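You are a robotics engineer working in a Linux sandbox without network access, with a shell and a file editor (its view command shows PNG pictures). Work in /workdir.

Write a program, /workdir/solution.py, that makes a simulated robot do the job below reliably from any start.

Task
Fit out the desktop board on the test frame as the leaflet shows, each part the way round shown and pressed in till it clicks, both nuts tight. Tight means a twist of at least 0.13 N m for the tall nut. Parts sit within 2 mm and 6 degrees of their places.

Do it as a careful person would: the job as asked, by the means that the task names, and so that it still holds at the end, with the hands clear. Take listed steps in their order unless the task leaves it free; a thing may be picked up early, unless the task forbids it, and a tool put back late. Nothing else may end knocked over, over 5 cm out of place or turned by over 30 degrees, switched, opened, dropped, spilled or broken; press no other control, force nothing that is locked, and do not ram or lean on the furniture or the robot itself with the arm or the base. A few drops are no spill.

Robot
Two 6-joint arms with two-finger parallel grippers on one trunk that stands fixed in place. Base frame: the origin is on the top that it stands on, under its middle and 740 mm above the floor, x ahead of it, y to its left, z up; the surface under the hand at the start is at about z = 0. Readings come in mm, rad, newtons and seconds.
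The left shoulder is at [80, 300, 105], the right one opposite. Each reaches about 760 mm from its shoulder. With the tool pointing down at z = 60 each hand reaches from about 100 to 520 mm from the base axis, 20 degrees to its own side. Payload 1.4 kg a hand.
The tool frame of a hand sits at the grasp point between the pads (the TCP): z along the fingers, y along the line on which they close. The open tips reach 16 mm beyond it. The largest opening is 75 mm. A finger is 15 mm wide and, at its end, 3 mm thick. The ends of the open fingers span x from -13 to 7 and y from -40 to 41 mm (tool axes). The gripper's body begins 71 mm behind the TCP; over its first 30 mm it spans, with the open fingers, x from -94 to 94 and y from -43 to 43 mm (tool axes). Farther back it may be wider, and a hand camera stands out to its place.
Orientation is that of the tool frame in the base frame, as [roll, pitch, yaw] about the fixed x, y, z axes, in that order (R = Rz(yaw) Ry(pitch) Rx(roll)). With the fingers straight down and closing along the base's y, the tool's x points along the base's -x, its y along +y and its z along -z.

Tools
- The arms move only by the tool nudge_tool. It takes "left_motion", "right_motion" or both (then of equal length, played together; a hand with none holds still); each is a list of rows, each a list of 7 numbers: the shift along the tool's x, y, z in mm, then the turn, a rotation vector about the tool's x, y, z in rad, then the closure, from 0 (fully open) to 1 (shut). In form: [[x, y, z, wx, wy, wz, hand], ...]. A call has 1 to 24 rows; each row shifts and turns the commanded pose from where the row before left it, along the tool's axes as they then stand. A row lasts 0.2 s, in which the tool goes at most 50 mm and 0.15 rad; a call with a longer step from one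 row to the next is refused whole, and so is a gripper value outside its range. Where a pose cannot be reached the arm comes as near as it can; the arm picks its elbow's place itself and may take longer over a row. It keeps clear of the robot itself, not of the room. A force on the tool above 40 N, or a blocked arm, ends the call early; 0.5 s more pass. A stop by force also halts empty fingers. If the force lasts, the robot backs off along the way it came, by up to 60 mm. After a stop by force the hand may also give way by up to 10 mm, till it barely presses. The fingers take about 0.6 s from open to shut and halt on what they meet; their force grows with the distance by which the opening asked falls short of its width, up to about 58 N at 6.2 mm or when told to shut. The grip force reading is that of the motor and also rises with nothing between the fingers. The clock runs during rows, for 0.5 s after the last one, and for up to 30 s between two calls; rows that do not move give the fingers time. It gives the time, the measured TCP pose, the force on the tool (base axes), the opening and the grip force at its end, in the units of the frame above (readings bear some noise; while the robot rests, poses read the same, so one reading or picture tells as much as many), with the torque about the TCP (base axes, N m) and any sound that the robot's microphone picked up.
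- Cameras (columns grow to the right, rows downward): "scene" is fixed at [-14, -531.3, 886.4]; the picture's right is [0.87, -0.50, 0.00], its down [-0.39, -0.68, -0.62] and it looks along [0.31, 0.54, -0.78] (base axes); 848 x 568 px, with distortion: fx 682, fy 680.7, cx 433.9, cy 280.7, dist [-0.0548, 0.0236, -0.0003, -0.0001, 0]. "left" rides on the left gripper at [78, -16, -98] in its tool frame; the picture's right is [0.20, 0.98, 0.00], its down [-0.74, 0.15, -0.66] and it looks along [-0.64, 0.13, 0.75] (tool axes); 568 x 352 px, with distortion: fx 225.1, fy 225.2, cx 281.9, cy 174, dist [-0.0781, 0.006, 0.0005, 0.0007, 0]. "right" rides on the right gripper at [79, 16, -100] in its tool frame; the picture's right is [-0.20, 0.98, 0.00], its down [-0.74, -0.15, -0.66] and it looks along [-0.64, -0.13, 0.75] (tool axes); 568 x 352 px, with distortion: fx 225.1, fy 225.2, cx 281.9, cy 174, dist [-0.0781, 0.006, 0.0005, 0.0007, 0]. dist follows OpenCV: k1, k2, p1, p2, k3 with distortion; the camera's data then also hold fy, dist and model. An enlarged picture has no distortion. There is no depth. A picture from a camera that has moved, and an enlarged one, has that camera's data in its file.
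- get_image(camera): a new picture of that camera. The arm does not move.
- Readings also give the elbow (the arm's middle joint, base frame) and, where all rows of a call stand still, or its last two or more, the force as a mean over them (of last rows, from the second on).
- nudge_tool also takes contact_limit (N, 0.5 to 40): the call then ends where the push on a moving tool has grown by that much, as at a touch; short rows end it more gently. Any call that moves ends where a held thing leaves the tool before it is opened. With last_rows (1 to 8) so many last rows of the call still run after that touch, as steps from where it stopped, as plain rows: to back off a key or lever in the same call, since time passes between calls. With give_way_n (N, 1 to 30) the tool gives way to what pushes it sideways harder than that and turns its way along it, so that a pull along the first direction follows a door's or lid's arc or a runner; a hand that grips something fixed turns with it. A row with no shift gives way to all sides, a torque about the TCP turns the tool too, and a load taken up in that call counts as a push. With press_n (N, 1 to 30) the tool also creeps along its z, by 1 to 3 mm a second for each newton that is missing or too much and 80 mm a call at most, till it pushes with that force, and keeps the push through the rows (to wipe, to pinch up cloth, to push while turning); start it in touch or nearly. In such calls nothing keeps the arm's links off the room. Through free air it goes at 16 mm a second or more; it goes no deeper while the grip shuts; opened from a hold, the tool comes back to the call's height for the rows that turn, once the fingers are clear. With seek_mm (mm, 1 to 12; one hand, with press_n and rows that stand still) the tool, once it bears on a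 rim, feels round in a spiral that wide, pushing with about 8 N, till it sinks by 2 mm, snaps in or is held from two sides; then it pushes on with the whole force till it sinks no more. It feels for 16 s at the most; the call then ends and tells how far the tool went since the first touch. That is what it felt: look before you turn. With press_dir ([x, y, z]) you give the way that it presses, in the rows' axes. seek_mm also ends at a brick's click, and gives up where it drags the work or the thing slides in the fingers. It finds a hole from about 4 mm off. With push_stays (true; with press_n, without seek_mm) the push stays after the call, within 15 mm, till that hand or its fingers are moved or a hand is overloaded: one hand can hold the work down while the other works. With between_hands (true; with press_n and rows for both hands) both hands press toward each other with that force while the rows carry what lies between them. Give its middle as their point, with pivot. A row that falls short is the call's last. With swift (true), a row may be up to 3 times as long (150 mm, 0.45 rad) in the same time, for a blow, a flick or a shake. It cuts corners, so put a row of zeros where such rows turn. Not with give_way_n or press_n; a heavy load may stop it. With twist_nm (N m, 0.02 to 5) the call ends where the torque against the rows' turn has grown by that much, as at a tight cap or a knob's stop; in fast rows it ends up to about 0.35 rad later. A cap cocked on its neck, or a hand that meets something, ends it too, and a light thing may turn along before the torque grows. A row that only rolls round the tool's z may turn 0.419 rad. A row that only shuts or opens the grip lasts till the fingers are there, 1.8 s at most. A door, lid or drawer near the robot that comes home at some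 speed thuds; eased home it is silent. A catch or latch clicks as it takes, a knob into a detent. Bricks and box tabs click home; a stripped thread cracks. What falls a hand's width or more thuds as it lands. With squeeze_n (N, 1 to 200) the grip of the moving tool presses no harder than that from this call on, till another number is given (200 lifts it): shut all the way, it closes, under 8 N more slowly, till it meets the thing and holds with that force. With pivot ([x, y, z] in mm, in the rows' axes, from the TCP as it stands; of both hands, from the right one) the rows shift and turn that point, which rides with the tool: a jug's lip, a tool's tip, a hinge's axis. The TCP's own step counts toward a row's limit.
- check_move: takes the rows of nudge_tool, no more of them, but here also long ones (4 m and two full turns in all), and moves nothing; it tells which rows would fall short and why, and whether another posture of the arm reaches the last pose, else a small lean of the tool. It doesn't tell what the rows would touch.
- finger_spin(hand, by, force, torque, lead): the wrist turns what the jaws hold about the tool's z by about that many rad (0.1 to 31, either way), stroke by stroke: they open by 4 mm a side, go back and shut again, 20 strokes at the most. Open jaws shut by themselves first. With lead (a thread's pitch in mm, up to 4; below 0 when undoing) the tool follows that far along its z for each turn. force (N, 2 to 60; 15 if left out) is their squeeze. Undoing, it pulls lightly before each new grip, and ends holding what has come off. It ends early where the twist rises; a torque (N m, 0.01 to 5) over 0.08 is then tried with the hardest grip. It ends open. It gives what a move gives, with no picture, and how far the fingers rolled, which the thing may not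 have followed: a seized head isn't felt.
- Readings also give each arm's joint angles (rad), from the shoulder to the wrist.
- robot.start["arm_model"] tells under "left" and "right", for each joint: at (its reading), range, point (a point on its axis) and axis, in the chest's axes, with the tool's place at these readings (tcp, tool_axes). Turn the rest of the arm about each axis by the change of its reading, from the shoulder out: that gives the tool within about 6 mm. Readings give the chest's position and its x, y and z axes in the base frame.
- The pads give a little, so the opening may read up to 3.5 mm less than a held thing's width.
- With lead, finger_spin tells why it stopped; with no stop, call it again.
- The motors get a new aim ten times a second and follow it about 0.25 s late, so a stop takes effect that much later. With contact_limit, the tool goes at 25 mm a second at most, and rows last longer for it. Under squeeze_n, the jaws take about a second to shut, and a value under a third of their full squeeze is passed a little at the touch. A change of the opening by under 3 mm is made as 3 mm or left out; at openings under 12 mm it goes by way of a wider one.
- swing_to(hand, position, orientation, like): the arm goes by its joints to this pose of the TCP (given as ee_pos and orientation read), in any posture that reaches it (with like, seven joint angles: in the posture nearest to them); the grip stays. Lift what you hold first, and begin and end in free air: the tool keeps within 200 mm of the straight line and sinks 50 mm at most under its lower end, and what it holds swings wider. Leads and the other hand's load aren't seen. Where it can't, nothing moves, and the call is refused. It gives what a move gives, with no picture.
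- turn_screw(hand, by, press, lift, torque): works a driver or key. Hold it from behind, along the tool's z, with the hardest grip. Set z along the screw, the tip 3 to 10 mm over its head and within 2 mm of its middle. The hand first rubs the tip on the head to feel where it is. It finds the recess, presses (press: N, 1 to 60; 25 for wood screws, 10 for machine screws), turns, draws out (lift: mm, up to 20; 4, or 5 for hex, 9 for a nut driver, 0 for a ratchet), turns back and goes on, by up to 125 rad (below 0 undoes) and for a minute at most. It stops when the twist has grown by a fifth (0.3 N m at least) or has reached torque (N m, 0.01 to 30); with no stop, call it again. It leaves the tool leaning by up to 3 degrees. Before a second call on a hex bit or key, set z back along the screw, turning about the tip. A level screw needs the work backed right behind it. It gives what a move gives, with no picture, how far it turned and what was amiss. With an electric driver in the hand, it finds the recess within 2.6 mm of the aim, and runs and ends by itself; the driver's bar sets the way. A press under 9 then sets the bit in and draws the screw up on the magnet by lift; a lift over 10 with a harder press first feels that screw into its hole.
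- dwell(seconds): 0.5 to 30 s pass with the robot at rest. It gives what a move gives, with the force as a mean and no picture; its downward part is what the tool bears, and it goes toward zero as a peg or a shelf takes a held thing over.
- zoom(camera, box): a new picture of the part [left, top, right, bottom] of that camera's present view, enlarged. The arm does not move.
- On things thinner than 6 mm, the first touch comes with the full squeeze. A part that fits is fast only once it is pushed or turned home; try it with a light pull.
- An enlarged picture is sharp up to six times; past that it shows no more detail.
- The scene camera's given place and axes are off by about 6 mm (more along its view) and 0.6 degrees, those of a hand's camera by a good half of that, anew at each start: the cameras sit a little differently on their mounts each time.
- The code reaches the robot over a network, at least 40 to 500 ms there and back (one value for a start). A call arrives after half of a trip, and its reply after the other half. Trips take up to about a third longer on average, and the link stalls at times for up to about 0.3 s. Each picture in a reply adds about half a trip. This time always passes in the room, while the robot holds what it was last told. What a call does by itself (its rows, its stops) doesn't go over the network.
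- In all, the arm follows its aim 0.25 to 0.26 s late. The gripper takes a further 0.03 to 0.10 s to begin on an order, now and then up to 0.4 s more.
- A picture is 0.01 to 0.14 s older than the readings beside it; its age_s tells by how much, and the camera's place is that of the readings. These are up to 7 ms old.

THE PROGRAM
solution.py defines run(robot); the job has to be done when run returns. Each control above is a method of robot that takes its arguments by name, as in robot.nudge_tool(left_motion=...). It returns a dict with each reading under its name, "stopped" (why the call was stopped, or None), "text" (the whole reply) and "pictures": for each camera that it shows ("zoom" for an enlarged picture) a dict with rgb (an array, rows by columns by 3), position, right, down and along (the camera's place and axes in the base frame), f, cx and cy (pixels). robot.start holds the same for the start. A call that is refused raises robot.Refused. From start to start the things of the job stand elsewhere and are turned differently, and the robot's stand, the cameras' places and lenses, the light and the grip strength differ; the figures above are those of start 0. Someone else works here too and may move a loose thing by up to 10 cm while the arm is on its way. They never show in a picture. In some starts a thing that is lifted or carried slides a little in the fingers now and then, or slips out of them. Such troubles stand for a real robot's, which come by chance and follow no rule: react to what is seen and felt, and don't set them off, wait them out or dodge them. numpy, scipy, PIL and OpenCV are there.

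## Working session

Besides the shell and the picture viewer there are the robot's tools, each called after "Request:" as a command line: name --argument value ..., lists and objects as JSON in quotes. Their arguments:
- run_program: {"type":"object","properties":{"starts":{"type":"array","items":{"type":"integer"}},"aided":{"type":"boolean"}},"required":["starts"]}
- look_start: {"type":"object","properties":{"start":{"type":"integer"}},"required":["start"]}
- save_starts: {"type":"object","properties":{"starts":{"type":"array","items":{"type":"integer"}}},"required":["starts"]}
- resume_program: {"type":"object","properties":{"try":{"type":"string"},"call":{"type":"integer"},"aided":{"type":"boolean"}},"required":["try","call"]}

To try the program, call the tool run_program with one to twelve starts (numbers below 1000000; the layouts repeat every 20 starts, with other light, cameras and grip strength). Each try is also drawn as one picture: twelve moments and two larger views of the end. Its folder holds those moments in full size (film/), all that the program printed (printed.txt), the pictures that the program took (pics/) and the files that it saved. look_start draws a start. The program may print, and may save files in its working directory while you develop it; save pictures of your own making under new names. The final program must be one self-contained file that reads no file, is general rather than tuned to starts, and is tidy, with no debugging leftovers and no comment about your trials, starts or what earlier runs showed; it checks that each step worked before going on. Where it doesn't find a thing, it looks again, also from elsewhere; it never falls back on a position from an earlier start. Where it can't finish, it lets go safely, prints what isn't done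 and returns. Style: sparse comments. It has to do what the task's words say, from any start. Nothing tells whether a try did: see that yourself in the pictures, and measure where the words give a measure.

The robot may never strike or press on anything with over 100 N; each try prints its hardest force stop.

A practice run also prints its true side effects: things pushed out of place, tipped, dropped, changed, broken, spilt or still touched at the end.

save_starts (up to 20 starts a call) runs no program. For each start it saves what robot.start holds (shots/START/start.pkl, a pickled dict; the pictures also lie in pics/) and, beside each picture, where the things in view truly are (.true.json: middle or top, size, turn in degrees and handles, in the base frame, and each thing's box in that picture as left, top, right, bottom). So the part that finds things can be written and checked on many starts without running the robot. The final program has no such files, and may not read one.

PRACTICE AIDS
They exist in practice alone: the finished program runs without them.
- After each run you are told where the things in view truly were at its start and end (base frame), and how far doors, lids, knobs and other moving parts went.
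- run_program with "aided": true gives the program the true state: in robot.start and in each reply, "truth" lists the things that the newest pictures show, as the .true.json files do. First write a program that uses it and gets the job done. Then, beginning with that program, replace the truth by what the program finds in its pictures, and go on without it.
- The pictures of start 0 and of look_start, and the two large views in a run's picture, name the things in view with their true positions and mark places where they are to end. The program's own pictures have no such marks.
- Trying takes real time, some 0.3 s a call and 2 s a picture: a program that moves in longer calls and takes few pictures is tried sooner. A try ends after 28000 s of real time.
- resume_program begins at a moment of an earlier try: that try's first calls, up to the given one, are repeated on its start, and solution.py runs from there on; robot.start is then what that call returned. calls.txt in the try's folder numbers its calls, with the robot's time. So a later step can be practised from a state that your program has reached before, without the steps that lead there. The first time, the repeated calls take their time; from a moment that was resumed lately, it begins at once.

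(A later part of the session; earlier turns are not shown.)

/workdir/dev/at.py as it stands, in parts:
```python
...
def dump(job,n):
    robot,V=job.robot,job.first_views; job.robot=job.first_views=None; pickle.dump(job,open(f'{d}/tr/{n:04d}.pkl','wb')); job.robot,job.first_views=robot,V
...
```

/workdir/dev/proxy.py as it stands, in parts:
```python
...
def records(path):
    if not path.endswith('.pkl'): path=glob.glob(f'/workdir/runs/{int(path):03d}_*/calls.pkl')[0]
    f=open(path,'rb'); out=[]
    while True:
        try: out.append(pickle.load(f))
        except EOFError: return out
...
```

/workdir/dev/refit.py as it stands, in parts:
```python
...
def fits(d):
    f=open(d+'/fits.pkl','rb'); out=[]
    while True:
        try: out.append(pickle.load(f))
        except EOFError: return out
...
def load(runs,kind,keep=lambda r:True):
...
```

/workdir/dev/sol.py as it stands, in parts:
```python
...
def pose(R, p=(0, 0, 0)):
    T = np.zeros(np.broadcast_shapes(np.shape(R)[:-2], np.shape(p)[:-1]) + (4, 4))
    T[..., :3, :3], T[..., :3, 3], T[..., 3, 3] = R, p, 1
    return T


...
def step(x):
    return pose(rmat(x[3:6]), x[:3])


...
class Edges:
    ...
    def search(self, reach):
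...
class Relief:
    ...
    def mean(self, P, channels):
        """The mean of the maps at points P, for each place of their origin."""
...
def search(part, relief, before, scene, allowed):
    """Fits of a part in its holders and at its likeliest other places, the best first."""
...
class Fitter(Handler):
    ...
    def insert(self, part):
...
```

View /tmp/a.png

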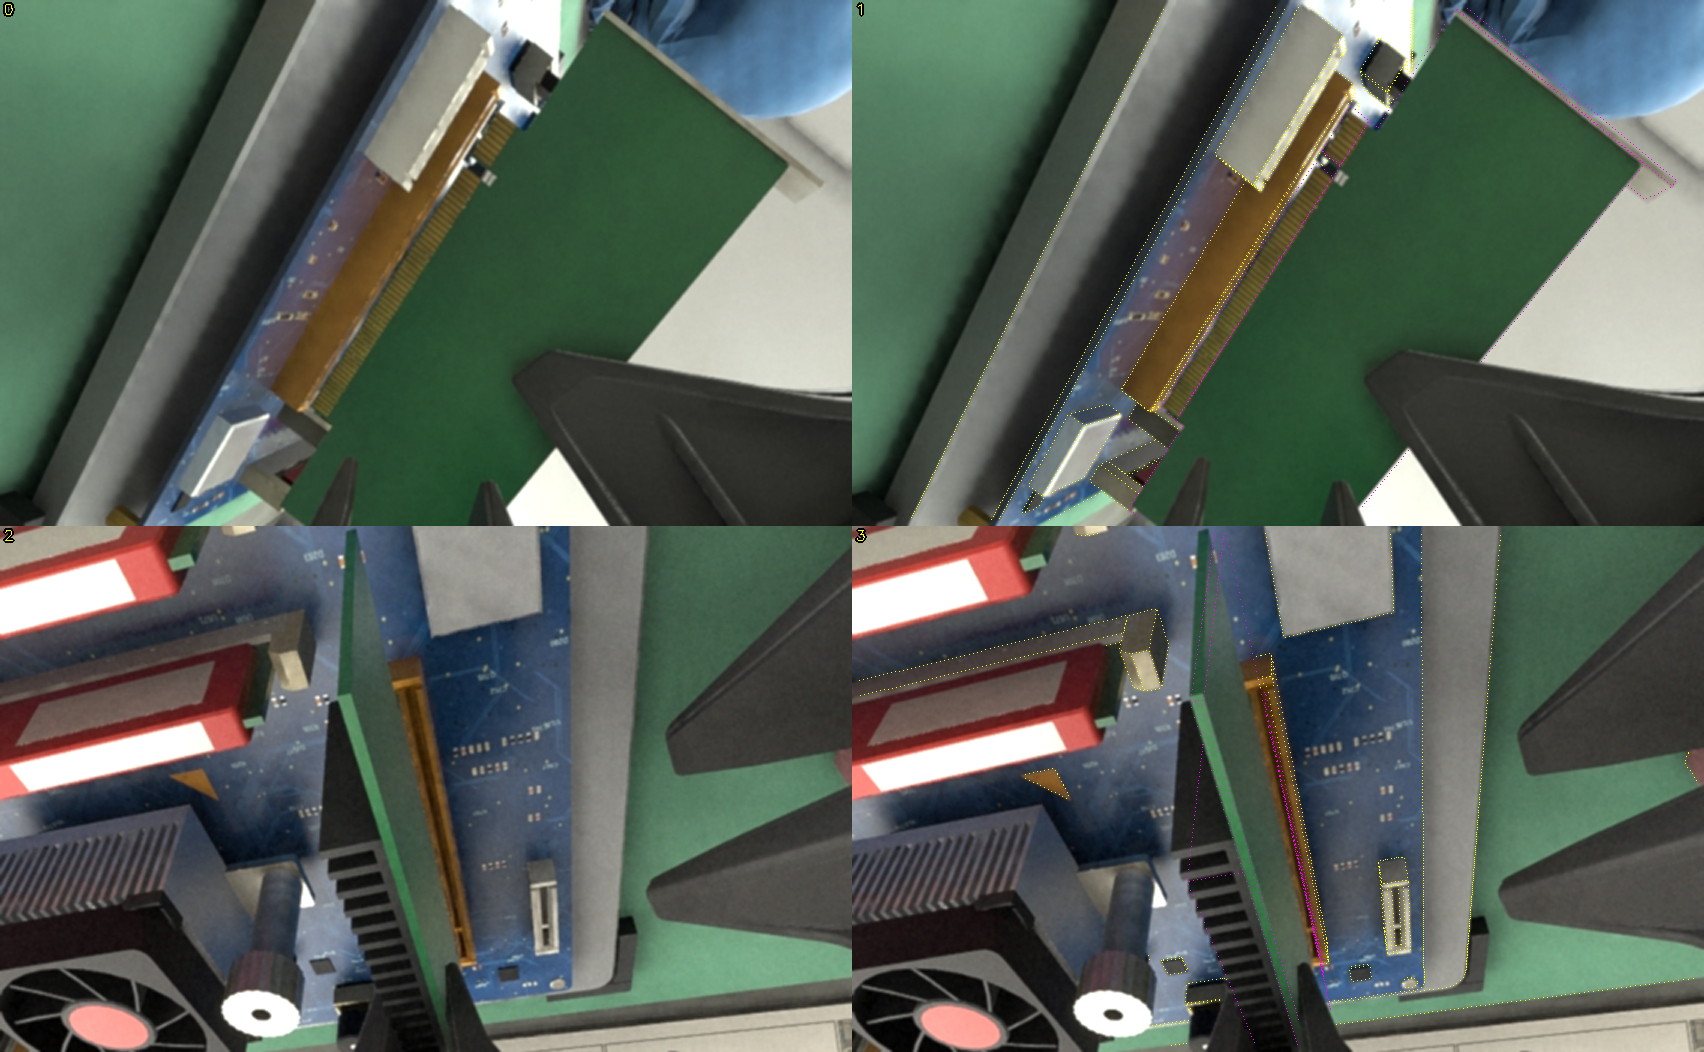

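```bash
cd /workdir; for a in "30 795 850" "35 1000 1125" "38 1030 1086" "37 1595 1647"; do set -- $a; echo == $1; python3 dev/lg.py 025_start$1 $2 $3 full | grep -v "^$" | sed 's/sight //; s/ [0-9.]*s$//' | cut -c1-150; done
```

```text
== 30
798 e0.70 a0.81 c0.68 seat(-0.4 0.5 16.8 0.5 0.3 0.4) tip(-0.0 -1.7 19.8) z(0.00 -0.27 -0.96) lfix(-0.6 -0.2 -0.5) rfix(-0.2 -0.2 -0.7)
799 l nudge_ 8 {'press_n': 9, 'seek_mm': 2.5} tip (-72.9 -25.5 21.2) F (-1 1 9) open 5.8 G50  {'the left tool went since the first touch': [0.1, 0.0, 
803 e0.77 a0.76 c0.70 seat(-0.9 -0.7 1.0 -0.8 1.1 -0.6) tip(0.4 -1.3 20.0) z(0.02 -0.25 -0.97) lfix(1.1 0.6 0.6) rfix(0.2 0.5 -1.3)
808 e0.72 a0.48 c0.63 seat(0.1 0.3 9.7 0.2 -1.2 0.3) tip(0.0 -1.2 19.4) z(-0.00 -0.25 -0.97) lfix(-0.9 1.8 -0.8) rfix(-1.5 1.6 -0.7)
813 e0.73 a0.31 c0.66 seat(-0.7 1.4 19.8 0.5 -0.4 -0.4) tip(0.3 -1.0 19.7) z(0.01 -0.24 -0.97) lfix(-2.7 2.0 -0.8) rfix(-5.3 -0.0 -0.6)
818 e0.77 a0.34 c0.66 seat(-1.1 1.5 16.9 0.5 0.5 -0.5) tip(0.4 -1.3 19.6) z(0.02 -0.24 -0.97) lfix(-2.4 1.7 -2.0) rfix(-5.7 -1.3 -0.5)
823 e0.76 a0.38 c0.65 seat(-1.1 1.5 14.2 0.6 0.4 -0.5) tip(0.5 -1.7 19.2) z(0.02 -0.24 -0.97) lfix(-1.8 1.0 -4.3) rfix(-6.0 -2.8 -2.6)
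828 e0.75 a0.34 c0.65 seat(-1.2 1.7 18.4 0.5 0.1 -0.5) tip(0.5 -1.7 19.1) z(0.02 -0.24 -0.97) lfix(-3.4 0.5 -4.9) rfix(-7.1 -2.5 -2.8)
833 e0.76 a0.34 c0.65 seat(-1.1 1.6 17.9 0.3 0.2 -0.3) tip(0.5 -1.7 19.2) z(0.02 -0.25 -0.97) lfix(-3.8 -0.2 -5.1) rfix(-6.7 -2.6 -3.3)
838 e0.74 a0.35 c0.66 seat(-1.1 1.4 18.2 -0.2 0.1 -0.1) tip(0.5 -1.7 19.2) z(0.02 -0.25 -0.97) lfix(-3.3 0.4 -5.4) rfix(-6.8 -2.6 -3.5)
843 e0.75 a0.34 c0.64 seat(-1.2 1.3 20.6 -0.1 -0.1 0.0) tip(0.6 -1.8 18.9) z(0.03 -0.24 -0.97) lfix(-3.3 1.4 -6.0) rfix(-7.8 -1.7 -5.0)
848 e0.69 a0.36 c0.65 seat(1.7 -3.7 23.4 -1.8 -0.0 1.7) tip(0.7 -2.2 19.1) z(0.03 -0.25 -0.97) lfix(-1.3 2.2 -5.3) rfix(-6.5 -2.4 -4.8)
849 ## memory stick: the memory stick does not line up with its socket
849 -- withdraw 
== 35
1000 e0.76 a0.00 c0.60 tip(-1.1 1.0 8.7) z(0.00 -0.00 1.00) rfix(1.5 -0.2 1.2) lfix(-1.0 -0.1 -0.6)
1002 r nudge_ 1 {'squeeze_n': 200} tip (-195.6 -45.4 216.3) F (-0 -1 0) open 11.5 G59  
1003 l nudge_ 1 tip (-195.7 -41.4 215.4) F (2 -2 1) open 23.5  
1005 e0.56 a0.00 c0.53 tip(-1.2 2.1 11.1) z(-0.06 0.25 -0.97) rfix(1.6 -0.2 1.3)
1005 plan beeper -0.0 ['r tip(-1 2 11) z(-0.1 0.2 -1.0) w12']
1005 -- hover beeper
1008 e0.71 a0.00 c0.56 seat(-1.7 -1.9 33.0 -1.3 -0.7 -0.2) tip(-1.2 2.3 11.1) z(-0.06 0.26 -0.96) rfix(-0.0 0.0 0.0)
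1013 e0.78 a0.76 c0.59 seat(-2.8 -2.3 30.6 -1.2 -1.2 0.5) tip(-1.1 3.0 13.2) z(-0.06 0.26 -0.96) lfix(0.1 -0.0 -0.7) rfix(-1.3 0.2 -0.3)
1018 e0.63 a0.73 c0.62 seat(1.1 2.5 10.1 0.3 0.1 -0.1) tip(-1.2 3.0 13.3) z(-0.07 0.26 -0.96) lfix(0.1 -0.2 -0.4) rfix(-1.6 0.8 0.2)
1023 e0.68 a0.71 c0.64 seat(-1.9 0.5 7.6 0.7 0.3 -0.1) tip(-1.2 3.0 13.2) z(-0.07 0.26 -0.96) lfix(0.1 -0.1 -0.3) rfix(-1.8 0.7 -0.0)
1028 e0.68 a0.73 c0.63 seat(0.2 1.6 11.8 1.8 0.3 -0.6) tip(-1.2 2.7 12.9) z(-0.06 0.23 -0.97) lfix(0.0 -0.0 -0.2) rfix(-0.7 -0.8 0.2)
1033 e0.67 a0.73 c0.63 seat(0.1 -0.4 9.3 -2.1 -1.2 0.8) tip(-1.3 3.3 13.6) z(-0.07 0.26 -0.96) lfix(0.0 -0.2 -0.4) rfix(-1.5 -0.3 -0.6)
1038 e0.65 a0.74 c0.63 seat(1.2 0.4 9.3 0.4 0.6 -0.1) tip(-1.2 2.9 13.2) z(-0.07 0.25 -0.97) lfix(-0.1 -0.3 -0.4) rfix(-2.0 0.6 -0.3)
1043 e0.65 a0.74 c0.64 seat(0.3 0.6 8.2 2.8 1.2 -0.4) tip(-1.1 2.8 13.2) z(-0.06 0.20 -0.98) lfix(-0.1 -0.3 -0.3) rfix(-1.7 0.7 -0.5)
1048 e0.62 a0.73 c0.63 seat(-0.1 1.1 13.5 0.2 -1.3 -1.2) tip(-1.2 3.0 13.6) z(-0.07 0.20 -0.98) lfix(-0.3 -0.5 -0.6) rfix(-1.5 0.5 0.5)
1053 e0.57 a0.73 c0.63 seat(-0.1 0.2 6.5 0.9 -0.3 0.2) tip(-1.2 3.1 14.1) z(-0.07 0.18 -0.98) lfix(-0.3 -0.4 -0.5) rfix(-2.6 1.2 -0.1)
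1054 ## beeper: the beeper does not line up with its socket
1054 -- withdraw 
1055 e0.63 a0.00 c0.55 seat(0.3 1.7 11.7 0.2 -0.0 0.3) tip(-1.1 3.1 14.1) z(-0.07 0.18 -0.98) rfix(-2.7 1.2 -0.1)
1055 plan beeper 2.2 ['r tip(-1 3 14) z(-0.1 0.2 -1.0) w12']
1055 -- hover beeper
1058 e0.74 a0.00 c0.53 seat(1.8 -2.6 31.3 -4.4 1.6 -0.5) tip(-1.1 3.3 14.0) z(-0.06 0.26 -0.96) rfix(0.0 -0.0 -0.0)
1063 e0.78 a0.75 c0.58 seat(0.3 -2.1 31.2 -4.7 1.3 0.8) tip(-1.1 3.0 13.1) z(-0.06 0.27 -0.96) lfix(-0.3 -0.5 -0.1) rfix(-1.5 0.4 -1.0)
1068 e0.66 a0.70 c0.66 seat(0.1 -0.8 9.0 2.2 0.1 -1.5) tip(-1.1 3.0 13.7) z(-0.06 0.22 -0.97) lfix(-0.3 -0.4 -0.2) rfix(-1.8 0.7 -0.0)
1073 e0.62 a0.70 c0.64 seat(-0.0 2.3 13.4 2.7 -0.3 -1.0) tip(-1.2 2.8 13.6) z(-0.06 0.18 -0.98) lfix(-0.7 -0.3 -0.0) rfix(-1.1 -0.2 0.5)
1078 e0.67 a0.70 c0.64 seat(-0.2 0.5 6.2 -1.9 0.3 1.2) tip(-1.1 3.0 13.4) z(-0.06 0.21 -0.98) lfix(-0.6 -0.5 -0.2) rfix(-1.4 0.1 -0.1)
1083 e0.64 a0.71 c0.64 seat(-0.3 -1.0 11.0 -2.8 -1.2 1.4) tip(-1.2 3.0 13.3) z(-0.07 0.25 -0.97) lfix(-0.6 -0.5 -0.2) rfix(-2.6 1.1 -0.3)
1088 e0.62 a0.69 c0.64 seat(1.3 -0.7 8.6 0.8 0.3 -0.5) tip(-1.1 3.0 13.6) z(-0.07 0.23 -0.97) lfix(-0.7 -0.6 -0.2) rfix(-2.1 1.1 -0.2)
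1093 e0.68 a0.72 c0.64 seat(0.5 -1.2 11.4 -0.6 0.8 -0.1) tip(-1.1 3.0 13.2) z(-0.06 0.25 -0.97) lfix(-0.6 -0.5 -0.1) rfix(-0.8 -0.3 -0.5)
1098 e0.68 a0.71 c0.64 seat(0.8 -0.8 9.9 -0.4 0.1 0.6) tip(-1.1 2.9 13.0) z(-0.06 0.25 -0.96) lfix(-0.7 -0.6 -0.2) rfix(-0.6 -0.6 -0.5)
1099 r nudge_ 9 {'press_n': 6} tip (66.6 28.9 19.6) F (5 3 6) open 11.5 G59  
1103 e0.71 a0.70 c0.64 seat(-0.1 0.9 5.4 1.9 0.3 0.7) tip(-1.0 2.9 13.2) z(-0.06 0.23 -0.97) lfix(-0.6 -0.4 -0.2) rfix(-0.6 -0.3 0.9)
1104 r nudge_ 8 {'press_n': 14} tip (66.8 29.2 20.1) F (1 -0 14) open 11.5 G59  
1105 r nudge_ 8 {'press_n': 22} tip (66.0 29.4 19.2) F (1 -0 22) open 11.5 G59  
1106 r nudge_ 8 {'press_n': 30} tip (63.9 28.6 13.9) F (0 -2 27) open 11.5 G59  
1113 r nudge_ 6 {'press_n': 1} tip (65.8 38.3 20.2) F (-6 -3 10) open 11.5 G60  
1113 -- let_go beeper
1114 r nudge_ 1 tip (69.3 39.6 20.5) F (-1 -0 5) open 28.3  
1119 e0.19 a0.67 c0.25 seat(0.1 -0.8 2.0 2.8 -3.3 -0.1) lfix(-0.6 -0.4 -0.2) rfix(-0.8 -0.3 0.9)
1123 e0.20 a0.68 c0.22 seat(-0.0 -1.0 1.8 4.1 -3.4 -0.1) lfix(-0.6 -0.4 -0.2) rfix(-0.8 -0.3 0.9)
1123 ## beeper: the beeper is not seen at its socket
1123 -- withdraw 
1124 -- stands beeper
== 38
1031 e0.79 a0.00 c0.53 tip(-0.8 0.9 6.0) z(-0.00 0.02 1.00) rfix(2.5 -2.2 0.9) lfix(2.4 -0.4 2.7)
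1033 r nudge_ 1 {'squeeze_n': 200} tip (-209.0 7.1 219.8) F (0 -2 -1) open 11.6 G52  
1034 l nudge_ 1 tip (-209.7 12.8 216.3) F (2 1 -2) open 23.8  
1036 e0.82 a0.00 c0.51 tip(-1.0 -0.9 12.6) z(-0.18 -0.17 -0.97) rfix(2.8 -2.4 1.1)
1036 plan beeper -0.2 ['r tip(-1 -1 13) z(-0.2 -0.2 -1.0) w12']
1036 -- hover beeper
1039 e0.81 a0.00 c0.62 seat(-2.7 7.2 36.8 -0.3 -0.5 1.3) tip(0.9 0.8 12.7) z(0.18 0.17 -0.97) rfix(-0.0 -0.0 0.0)
1044 e0.81 a0.79 c0.68 seat(-4.2 7.6 36.5 -0.9 -0.4 -2.7) tip(0.8 0.8 12.9) z(0.17 0.20 -0.97) lfix(-0.2 0.0 -0.4) rfix(-1.7 0.5 -0.1)
1049 e0.74 a0.78 c0.70 seat(1.1 -2.6 7.8 -0.7 0.2 -1.1) tip(1.0 1.1 12.5) z(0.17 0.20 -0.97) lfix(-0.2 0.2 -0.4) rfix(-1.3 0.4 -0.2)
1054 e0.71 a0.80 c0.69 seat(0.6 -1.2 7.9 -0.4 0.2 -1.6) tip(1.0 1.2 12.6) z(0.16 0.21 -0.96) lfix(-0.2 0.0 -0.3) rfix(-0.7 0.0 -0.4)
1059 e0.73 a0.79 c0.70 seat(-0.3 -1.7 7.5 0.1 0.3 -1.8) tip(1.1 1.2 12.8) z(0.16 0.21 -0.96) lfix(-0.3 -0.3 -0.5) rfix(-0.5 -0.2 -0.7)
1064 e0.64 a0.78 c0.70 seat(0.2 -1.5 8.3 -0.6 0.4 -2.0) tip(1.2 1.3 12.9) z(0.16 0.22 -0.96) lfix(-0.4 -0.5 -0.6) rfix(0.2 -1.6 -1.4)
1069 e0.61 a0.78 c0.66 seat(-1.0 0.0 10.9 -0.5 0.6 -1.6) tip(1.2 1.5 12.8) z(0.16 0.24 -0.96) lfix(-0.3 -0.2 -0.4) rfix(-0.6 -0.6 -0.6)
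1074 e0.77 a0.79 c0.68 seat(-0.1 1.6 8.9 2.7 -2.0 12.0) tip(0.6 0.6 13.0) z(0.17 0.16 -0.97) lfix(-0.3 -0.5 -0.5) rfix(-0.7 -0.4 -0.9)
1079 e0.80 a0.77 c0.66 seat(-0.8 1.3 9.9 0.1 0.3 -1.8) tip(0.7 0.8 13.0) z(0.16 0.17 -0.97) lfix(-0.4 -0.4 -0.5) rfix(-0.3 -1.3 -1.1)
1084 e0.79 a0.81 c0.65 seat(-0.4 1.5 11.5 -0.6 0.3 -1.7) tip(0.8 0.9 12.8) z(0.16 0.18 -0.97) lfix(-0.3 -0.2 -0.4) rfix(-0.1 -0.9 -0.8)
1085 ## beeper: the beeper does not line up with its socket
1085 -- withdraw 
== 37
1596 e0.84 a0.00 c0.59 tip(1.2 -5.3 42.1) z(0.25 0.01 -0.97) rfix(-3.8 3.6 -1.2)
1596 plan graphics card -0.4 ['r tip(1 -5 42) z(0.3 0.0 -1.0) w11.5']
1596 -- hover graphics card
1600 e0.73 a0.00 c0.68 seat(4.3 -3.1 34.3 1.0 -0.4 -1.8) tip(0.6 -5.3 42.4) z(0.25 0.01 -0.97) rfix(0.0 0.0 -0.0)
1605 e0.85 a0.76 c0.65 seat(4.1 -1.9 33.9 1.5 -0.2 -1.4) tip(0.2 -5.3 42.8) z(0.25 0.00 -0.97) lfix(-0.7 -0.6 -0.0) rfix(-0.7 0.2 -0.4)
1610 e0.79 a0.76 c0.70 seat(0.2 -2.4 10.1 -0.4 0.2 -0.4) tip(0.2 -5.2 42.9) z(0.25 0.00 -0.97) lfix(-0.7 -0.7 0.0) rfix(-0.0 -0.4 -0.3)
1615 e0.82 a0.73 c0.69 seat(0.6 0.8 9.9 0.7 -0.0 -0.0) tip(0.1 -5.6 42.8) z(0.25 -0.01 -0.97) lfix(-0.7 -0.6 0.2) rfix(0.2 -0.8 -0.5)
1620 e0.81 a0.73 c0.68 seat(-0.8 0.8 9.9 0.4 -0.0 0.1) tip(0.1 -5.5 42.7) z(0.25 -0.01 -0.97) lfix(-0.6 -0.6 0.2) rfix(0.2 -0.8 -0.9)
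1625 e0.83 a0.74 c0.67 seat(0.2 0.9 10.7 0.0 -0.0 0.1) tip(0.1 -5.5 42.7) z(0.25 -0.01 -0.97) lfix(-0.7 -0.6 0.2) rfix(0.5 -0.7 -0.4)
1630 e0.75 a0.74 c0.66 seat(-0.8 1.4 8.7 1.4 0.3 -0.2) tip(-0.0 -5.7 42.9) z(0.25 -0.04 -0.97) lfix(-0.7 -0.6 0.4) rfix(0.5 -1.1 -0.6)
1635 e0.78 a0.72 c0.66 seat(0.1 1.1 11.1 0.0 -0.2 0.1) tip(0.0 -5.8 42.8) z(0.25 -0.04 -0.97) lfix(-0.7 -0.6 0.3) rfix(0.6 -0.8 -0.5)
1640 e0.71 a0.74 c0.64 seat(-0.7 1.3 9.3 1.1 0.1 0.0) tip(-0.0 -6.1 42.8) z(0.25 -0.06 -0.97) lfix(-0.9 -0.6 0.5) rfix(0.3 -0.8 -0.9)
1645 e0.76 a0.73 c0.65 seat(0.3 1.3 10.9 0.1 -0.4 -0.1) tip(0.0 -6.2 42.7) z(0.25 -0.06 -0.97) lfix(-0.8 -0.5 0.4) rfix(0.2 -0.5 -0.2)
1646 ## graphics card: the graphics card does not line up with its socket
1646 -- withdraw 
```

```bash
cd /workdir; cat dev/at.py dev/proxy.py
```

```text
"""at.py RUN N...: replays with the run's code from the last checkpoint; dumps the job at each trouble up to call N -> runs/RUN/tr/n.pkl"""
import sys,os,importlib.util,pickle,glob
sys.path.insert(0,'/workdir/dev')
RUN=run=sys.argv[1]; d=f"/workdir/runs/{run}"
spec=importlib.util.spec_from_file_location('sol',f'/workdir/dev/sol_{run[:3]}.py'); sol=importlib.util.module_from_spec(spec); sys.modules['sol']=sol; spec.loader.exec_module(sol)
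from dbg import *
os.makedirs(d+'/tr',exist_ok=True); R=records(d+'/calls.pkl')
live=[i for i,r in enumerate(R) if 'refused' not in r[2]]
def before(owner,name,f):
    g=getattr(owner,name)
    def h(*a,**k): f(*a,**k); return g(*a,**k)
    setattr(owner,name,h)
def dump(job,n):
    robot,V=job.robot,job.first_views; job.robot=job.first_views=None; pickle.dump(job,open(f'{d}/tr/{n:04d}.pkl','wb')); job.robot,job.first_views=robot,V
def count(): return sum(1 for r in R[1:robot.n+1] if 'refused' not in r[2])
def on_trouble(self):
    n=count()
    if n not in done: done.add(n); dump(self,n); print(RUN,n,sys.exc_info()[1])
    if n>=N: raise End('ok')
def on_call(self,*a,**k):
    if count()==N: dump(self,N)
    if count()>N: raise End('ok')
before(Job,'withdraw',on_trouble); before(Rig,'call',on_call)
before(Rig,'route',lambda self,arm,goal:setattr(self,'last_route',(arm.name,arm.q.copy(),goal)))
before(Rig,'play',lambda self,arm,path,**k:setattr(self,'last_play',(arm.name,arm.q.copy(),np.array(path))))
sol.print=lambda *a:None; sol.ATTEMPTS=4; done=set()
for N in map(int,sys.argv[2:]):
    cp=max(f for f in glob.glob(d+'/cp/*.pkl') if int(f[-8:-4])<N); n0=int(cp[-8:-4])
    job=pickle.load(open(cp,'rb')); job.first_views=pickle.load(open(d+'/first.pkl','rb'))
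    for p in job.things: p.shape=Shape(type(p).solids,p.shiny)
    robot=Replay.__new__(Replay); robot.R=R; robot.n=live[n0]; robot.t=0; job.robot=robot
    k=len([f for f in glob.glob(d+'/cp/*.pkl') if f<cp])
    try: job.fit(job.things[k])
    except End as e:
        if str(e)!='ok': print(RUN,N,e)
    except Trouble as e: print(e)
import pickle,cv2,numpy as np,time,glob,copy
class Log:
    """wraps robot, logs every call"""
    def __init__(s,r):
        s.r=r; s.start=r.start; s.Refused=r.Refused; s.f=open('calls.pkl','wb'); s.n=0; s.t=0; s.put(('start',{},r.start))
    def put(s,rec):
        rep=dict(rec[2])
        if rep.get('pictures'): rep['pictures']={k:{**p,'rgb':cv2.imencode('.png',p['rgb'])[1]} for k,p in rep['pictures'].items()}
        pickle.dump((rec[0],rec[1],rep),s.f); s.f.flush()
    def __getattr__(s,name):
        def f(**k):
            try: rep=getattr(s.r,name)(**k)
            except s.Refused as e: s.put((name,k,{'refused':str(e)})); raise
            s.n+=1; s.t=rep.get('t',s.t); s.put((name,k,rep)); return rep
        return f
def records(path):
    if not path.endswith('.pkl'): path=glob.glob(f'/workdir/runs/{int(path):03d}_*/calls.pkl')[0]
    f=open(path,'rb'); out=[]
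    while True:
        try: out.append(pickle.load(f))
        except EOFError: return out
def dec(rep):
    rep=dict(rep)
    if rep.get('pictures'): rep['pictures']={k:{**p,'rgb':cv2.imdecode(p['rgb'],1)} for k,p in rep['pictures'].items()}
    return rep
class End(BaseException): pass
class Replay:
    class Refused(Exception): pass
    def __init__(s,run,upto=None):
        s.R=records(str(run))[:upto]; s.start=dec(s.R[0][2]); s.n=0; s.t=0
    def __getattr__(s,name):
        def f(**k):
            s.n+=1
            if s.n>=len(s.R): raise End('log ends')
            n,a,rep=s.R[s.n]
            if n!=name: raise End(f'diverged at {s.n}: {name} vs {n}')
            if 'refused' in rep: raise s.Refused(rep['refused'])
            s.t=rep.get('t',s.t); return dec(rep)
        return f
class Hybrid:
    """replays a log up to a call, then goes live"""
    def __init__(s,robot,path,upto):
        s.old=Replay(path); s.live=Log(robot); s.upto=upto; s.start=s.old.start; s.Refused=robot.Refused; s.old.Refused=robot.Refused
    n=property(lambda s:s.old.n+s.live.n); t=property(lambda s:s.live.t or s.old.t)
    def __getattr__(s,name): return getattr(s.old if s.old.n<s.upto else s.live,name)
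```

```bash
cd /workdir; cat > dev/st.py <<'E'
import sys; sys.path.insert(0,'/workdir/dev')
from refit import *
out=[]
for d in sorted(glob.glob('/workdir/runs/02[45]_start*')):
    R=[r for r in records(d+'/calls.pkl') if 'refused' not in r[2]]; F=fits(d)
    def reading(n,h):
        while h+'_ee_pos' not in R[n][2]: n-=1
        r=R[n][2]; return pose(Rotation.from_euler('xyz',r[h+'_orientation']).as_matrix(),r[h+'_ee_pos'])
    for a,b in zip(F,F[1:]):
        if a['held'] and b['held']==a['held'] and b['n']-a['n']==5 and len(a['views'])==4 and len(b['views'])==4 and min(a['a'],b['a'])>.6:
            h=a['held']; name,k,rep=R[a['n']+1]
            if name!='nudge_tool' or list(k)!=[h+'_motion']: continue
            D=np.eye(4)
            for row in k[h+'_motion']: D=D@step(np.array(row[:6]))
            va,vb=[[v for v in r['views'] if v['stand']==h][0] for r in (a,b)]
            eye=inv(va['own'][1]); Ta,Tb=va['C']@inv(eye),vb['C']@inv(eye)
            hand=inv(Ta)@a['T']
            Dr=inv(reading(a['n'],h))@reading(b['n'],h)
            P=[Ta@D@hand,Ta@Dr@hand,Tb@hand,b['T']]
            out.append(dict(d=d[-11:],n=a['n'],part=a['part'],h=h,move=tw(inv(a['T'])@P[0]),lag=tw(inv(P[0])@P[1]),flex=tw(inv(P[1])@P[2]),inh=tw(inv(P[2])@P[3]),tot=tw(inv(P[0])@P[3]),nrows=len(k[h+'_motion']),q=R[a['n']+1][2][h+'_joint angles'],T=a['T'],T2=b['T'],e=(a['e'],b['e'])))
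    del R
pickle.dump(out,open('/tmp/st.pkl','wb')); print(len(out))
E
python3 dev/st.py; cat > /tmp/u2.py <<'E'
import pickle,numpy as np
np.set_printoptions(precision=2,suppress=True,linewidth=170)
O=pickle.load(open('/tmp/st.pkl','rb'))
for name,sel in (('first',[o for o in O if abs(o['move'][2])>10]),('later',[o for o in O if abs(o['move'][2])<=10])):
    print(name,len(sel))
    for k in 'move','lag','flex','inh','tot':
        A=np.array([o[k] for o in sel]); print(' ',k,'mean',A.mean(0),'mad',1.48*np.median(abs(A-np.median(A,0)),0),'sd',A.std(0))
sel=[o for o in O if abs(o['move'][2])<=10]
M=np.array([o['move'] for o in sel])
for k in 'lag','flex','inh','tot':
    A=np.array([o[k] for o in sel]); print(k,'slope',np.array([np.polyfit(M[:,i],A[:,i],1)[0] for i in range(6)]))
import collections
print(collections.Counter(o['part'] for o in sel))
E
python3 /tmp/u2.py
```

```text
997
first 244
  move mean [ -0.17   0.28 -21.42  -0.02   0.3   -0.35] mad [2.2  2.33 2.48 0.58 0.67 0.57] sd [2.46 2.51 3.43 0.99 1.1  4.27]
  lag mean [-0.16  0.13 -0.34  0.05  0.11  0.06] mad [1.31 1.35 1.74 0.31 0.3  0.23] sd [1.45 1.34 1.61 0.37 0.31 0.25]
  flex mean [ 0.22 -0.02 -0.2   0.01  0.02 -0.01] mad [0.79 0.83 0.49 0.11 0.09 0.11] sd [0.92 0.88 0.49 0.12 0.13 0.12]
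  inh mean [-0.   -0.    0.05  0.01  0.05 -0.06] mad [0.08 0.14 0.14 0.19 0.12 0.17] sd [0.47 0.64 0.26 1.05 0.67 0.43]
  tot mean [ 0.06  0.11 -0.5   0.08  0.18  0.  ] mad [1.44 1.49 1.98 0.43 0.4  0.34] sd [1.64 1.63 1.9  1.04 0.75 0.53]
later 753
  move mean [-0.02 -0.07  0.24 -0.04 -0.05 -0.01] mad [0.74 0.83 1.77 0.31 0.26 0.25] sd [1.08 1.15 1.97 0.81 0.54 0.65]
  lag mean [ 0.    0.03 -0.09  0.01  0.01  0.  ] mad [0.7  0.71 1.16 0.19 0.17 0.19] sd [0.75 0.74 1.25 0.22 0.18 0.2 ]
  flex mean [ 0.03  0.02 -0.03  0.   -0.    0.01] mad [0.48 0.46 0.36 0.06 0.07 0.1 ] sd [0.56 0.53 0.39 0.07 0.09 0.11]
  inh mean [ 0.02  0.03  0.01  0.02 -0.    0.06] mad [0.04 0.06 0.06 0.08 0.06 0.07] sd [0.25 0.5  0.19 0.59 0.34 1.72]
  tot mean [ 0.05  0.08 -0.11  0.04  0.01  0.06] mad [0.72 0.78 1.37 0.23 0.21 0.21] sd [0.78 0.91 1.51 0.62 0.37 1.72]
lag slope [ 0.03 -0.04  0.02 -0.11 -0.08 -0.11]
flex slope [-0.09 -0.06  0.   -0.02  0.   -0.  ]
inh slope [-0.03  0.01  0.    0.04  0.3   0.26]
tot slope [-0.09 -0.09  0.02 -0.08  0.21  0.15]
Counter({'Memory': 113, 'Graphics': 106, 'Fan': 96, 'Nut': 88, 'Processor': 81, 'Beeper': 81, 'Boot': 53, 'Tester': 52, 'Cooler': 45, 'Power': 38})
```

```bash
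cd /workdir; for d in runs/025_start*; do grep -n -B1 -A1 "seek_mm" $d/log.txt | sed 's/sight //; s/ tip([^)]*) z([^)]*)//; s/ [lr]fix([^)]*)//g; s/^[0-9]*[-:]//' | cut -c1-330 | sed "s/^/${d: -2} /"; done
```

```text
30 [798 1340s]   e0.70 a0.81 c0.68 seat(-0.4 0.5 16.8 0.5 0.3 0.4) 0.7s
30 [799 1361s]   l nudge_ 8 {'press_n': 9, 'seek_mm': 2.5} tip (-72.9 -25.5 21.2) F (-1 1 9) open 5.8 G50  {'the left tool went since the first touch': [0.1, 0.0, -7.3]}
30 [803 1361s]   e0.77 a0.76 c0.70 seat(-0.9 -0.7 1.0 -0.8 1.1 -0.6) 0.8s
34 [863 1386s]   e0.72 a0.80 c0.63 seat(0.0 0.7 10.8 -0.4 0.2 -0.2) 0.5s
34 [864 1405s]   r nudge_ 8 {'press_n': 9, 'seek_mm': 2.5} tip (67.5 -34.6 34.9) F (-1 -1 10) open 7.9 G60  {'the right tool went since the first touch': [0.0, 0.8, -3.0]}
34 [868 1405s]   e0.67 a0.80 c0.64 seat(-0.0 0.1 3.5 -1.3 0.0 -0.8) 0.7s
38 [1140 1564s]   e0.69 a0.82 c0.67 seat(-0.1 -0.4 10.3 0.3 -0.3 0.7) 1.6s
38 [1141 1582s]   r nudge_ 8 {'press_n': 9, 'seek_mm': 2.5} tip (66.7 26.8 15.1) F (-2 -2 10) open 11.6 G52 stopped in row 8 (right hand): it sank and bears again, or is held from two {'the right tool went since the first touch': [0.1, 0.1, -5.9], 'heard': 'snap'}
38 [1141 1582s] -- let_go beeper
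```

```bash
cd /workdir; cat > /tmp/u3.py <<'E'
import glob,re,numpy as np,collections
res=collections.defaultdict(list)
for d in sorted(glob.glob('/workdir/runs/02[45]_start*')):
    L=[l for l in open(d+'/log.txt')]; part=None
    for i,l in enumerate(L):
        if '## >' in l: part=l.split('> ')[1].strip()
        if "{'press_n': 6}" in l:
            g=lambda l:[float(x) for x in re.search(r'seat\(([^)]*)\)',l)[1].split()]
            a=g(next(x for x in L[i::-1] if 'seat(' in x))
            b=g(L[i+1]) if 'seat(' in L[i+1] else None
            res[part].append((d[-7:].replace('start','').strip('_t'),int(l[1:].split()[0]),a,b,'snap' in l))
for p,v in res.items():
    print(p,len(v))
    print('   ',' '.join(f"({a[0]:.1f},{a[1]:.1f})>{'snap' if s else b and round(b[2],1)}" for d,n,a,b,s in v))
E
python3 /tmp/u3.py
```

```text
cooler 20
    (0.4,0.5)>0.2 (0.1,0.0)>0.0 (-0.2,-0.0)>0.1 (0.8,0.3)>0.2 (-0.4,0.4)>-0.6 (0.4,-0.1)>-0.6 (-0.2,-0.3)>0.1 (0.4,0.1)>0.1 (0.0,-0.5)>0.1 (0.3,-0.6)>0.3 (0.4,0.3)>0.1 (0.4,0.5)>0.2 (0.4,0.4)>0.1 (-0.1,-0.1)>0.3 (-0.1,0.1)>0.1 (-0.0,0.5)>0.1 (0.0,-0.0)>0.3 (-0.2,-0.6)>0.1 (-0.5,0.3)>-0.0 (0.8,0.6)>0.1
nut 37
    (-0.1,0.2)>4.0 (-0.3,-0.1)>3.9 (-0.6,0.2)>3.6 (0.5,-0.3)>3.9 (0.3,-0.1)>4.0 (-0.4,-0.7)>4.1 (0.5,0.1)>4.0 (0.3,0.8)>3.7 (0.4,-0.1)>3.8 (-0.5,-0.5)>4.0 (-0.7,0.1)>3.7 (0.2,-0.7)>3.9 (-0.7,0.5)>4.0 (-1.0,0.2)>3.8 (-0.4,1.0)>4.1 (-0.2,-0.6)>3.9 (-0.2,0.1)>4.0 (0.5,0.2)>3.9 (0.2,0.4)>4.0 (0.1,-0.4)>3.9 (-0.6,0.3)>4.0 (-0.1,0.7)>3.9 (-0.4,-0.2)>4.0 (0.4,-0.7)>3.8 (-0.2,-0.7)>4.0 (-0.4,0.1)>3.9 (-0.3,0.6)>3.9 (-0.4,-0.3)>3.8 (-0.1,0.4)>4.0 (-0.2,0.2)>3.8 (-0.5,0.5)>4.0 (-0.3,0.3)>3.9 (0.2,0.8)>3.9 (0.0,-0.2)>4.0 (-0.4,-0.4)>4.0 (-0.3,0.4)>3.9 (-0.4,0.7)>3.7
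fan 36
    (0.6,0.0)>0.7 (-0.3,0.3)>0.9 (0.7,0.2)>3.5 (-0.0,-0.4)>1.2 (0.1,0.7)>0.9 (-0.3,0.1)>0.5 (0.5,-0.2)>0.5 (0.8,-0.3)>4.2 (-0.0,-0.0)>4.2 (-0.1,-0.5)>4.1 (-0.4,-0.5)>4.1 (-0.6,0.0)>4.1 (0.3,-0.0)>4.4 (0.1,-0.3)>4.3 (-0.6,0.1)>4.2 (-0.4,0.2)>4.1 (0.2,-0.2)>4.2 (-0.1,-0.2)>4.3 (-0.1,-0.6)>4.4 (0.7,0.4)>4.1 (0.2,-0.4)>4.3 (-0.0,-0.2)>4.3 (-0.1,-0.2)>4.3 (-0.0,0.5)>1.1 (0.1,-0.6)>1.0 (0.2,0.0)>1.1 (0.3,0.3)>1.0 (0.8,1.0)>0.9 (0.1,0.4)>1.0 (0.3,0.6)>0.9 (0.4,-0.2)>0.9 (-0.0,0.2)>0.8 (-0.0,0.2)>1.0 (0.5,-0.0)>1.0 (0.4,0.2)>1.2 (0.0,0.4)>0.9
memory stick 42
    (-0.4,-0.4)>7.4 (-0.3,0.1)>6.5 (0.6,0.1)>7.4 (0.6,-0.2)>8.1 (0.4,-0.6)>5.6 (0.5,-0.2)>5.8 (0.1,0.2)>6.4 (0.8,-0.1)>6.9 (-0.4,-0.4)>8.4 (0.2,0.2)>6.7 (-0.1,0.3)>7.7 (0.2,-0.7)>5.6 (-0.6,0.6)>5.3 (-0.3,-0.4)>6.3 (-0.2,-0.6)>6.7 (-0.0,0.2)>6.0 (-0.2,-0.6)>8.9 (-0.1,-0.8)>5.7 (-0.5,0.2)>6.6 (0.4,0.3)>5.7 (-0.4,-0.1)>6.6 (-0.5,0.3)>6.7 (0.7,0.3)>9.5 (0.5,-0.1)>6.5 (-0.4,0.6)>5.3 (-0.2,0.5)>9.9 (-0.2,0.6)>6.6 (0.4,-0.4)>6.6 (-0.4,-0.1)>5.8 (0.4,0.3)>6.9 (0.2,0.1)>5.7 (-0.5,-0.2)>6.9 (0.3,0.0)>6.2 (-0.3,-0.7)>6.5 (-0.6,-0.4)>6.2 (-0.3,-0.5)>6.6 (0.4,-0.0)>9.6 (-0.5,0.2)>8.8 (0.3,-0.2)>6.0 (0.1,0.2)>7.5 (0.2,-0.8)>8.0 (-0.3,-0.4)>6.2
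power module 18
    (0.4,0.2)>5.5 (0.1,-0.4)>6.1 (0.7,0.1)>6.2 (-0.6,-0.1)>6.3 (-0.0,0.5)>5.6 (0.2,0.1)>5.7 (-0.1,0.2)>5.6 (0.1,-0.5)>6.3 (-0.4,0.3)>5.7 (-0.5,-0.6)>6.0 (0.5,0.2)>5.7 (-0.1,0.4)>5.8 (-0.6,-0.2)>5.9 (0.5,0.1)>5.4 (-0.7,-0.3)>5.9 (-0.7,-0.3)>5.8 (-0.1,0.7)>6.3 (-0.4,0.6)>6.2
boot stick 20
    (0.2,0.0)>6.5 (0.1,-0.7)>6.1 (-0.3,0.6)>6.4 (-0.2,-0.2)>7.3 (0.5,-0.4)>6.4 (-0.0,0.1)>5.8 (-0.5,0.1)>5.8 (0.3,0.2)>6.3 (-0.4,-0.3)>6.9 (0.7,0.1)>5.3 (-0.1,-0.3)>6.0 (0.0,0.6)>5.9 (0.7,0.2)>7.2 (-0.0,-0.4)>6.3 (-0.2,0.6)>6.6 (-0.4,0.7)>5.9 (0.7,-0.2)>9.9 (-0.7,0.4)>5.4 (0.4,0.0)>7.4 (0.6,-0.4)>6.6
beeper 19
    (0.0,0.8)>5.8 (-0.4,0.1)>1.5 (0.3,0.1)>snap (-0.0,-0.9)>6.5 (-0.5,-0.7)>1.5 (-0.3,0.1)>snap (-0.7,1.0)>1.5 (-0.3,0.6)>5.6 (1.1,0.1)>0.6 (0.4,0.4)>1.5 (-0.5,-0.2)>snap (0.2,0.7)>3.2 (-0.2,-0.6)>snap (-0.4,-0.0)>1.4 (0.5,0.5)>6.0 (0.1,-0.5)>4.0 (0.8,-0.8)>5.4 (0.3,0.2)>1.7 (0.0,0.3)>7.7
graphics card 17
    (0.4,0.7)>0.8 (0.4,0.3)>0.8 (0.1,0.6)>0.6 (-0.5,0.2)>0.8 (0.5,-0.1)>0.9 (-0.4,0.5)>0.7 (0.4,-0.7)>0.9 (-0.5,-0.3)>1.0 (0.4,0.6)>0.8 (-0.4,0.1)>0.9 (-0.5,0.6)>1.0 (0.5,0.4)>1.0 (-0.4,0.2)>0.9 (-0.2,-0.1)>0.9 (-0.0,-0.3)>1.0 (0.4,0.7)>0.8 (-0.1,1.0)>1.0
test card 18
    (0.4,-0.2)>1.0 (0.1,0.6)>snap (0.4,0.2)>snap (0.2,0.4)>0.8 (0.9,0.7)>snap (0.2,0.6)>snap (0.4,-0.1)>0.8 (0.1,-0.6)>0.8 (-0.1,-0.2)>0.8 (-0.6,-0.7)>0.6 (-0.4,-0.2)>0.6 (0.1,-0.1)>0.6 (0.1,-0.6)>snap (0.8,-0.6)>6.1 (-0.3,-0.5)>0.7 (-0.8,0.7)>0.8 (-0.8,-0.3)>0.6 (-0.4,0.4)>snap
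```

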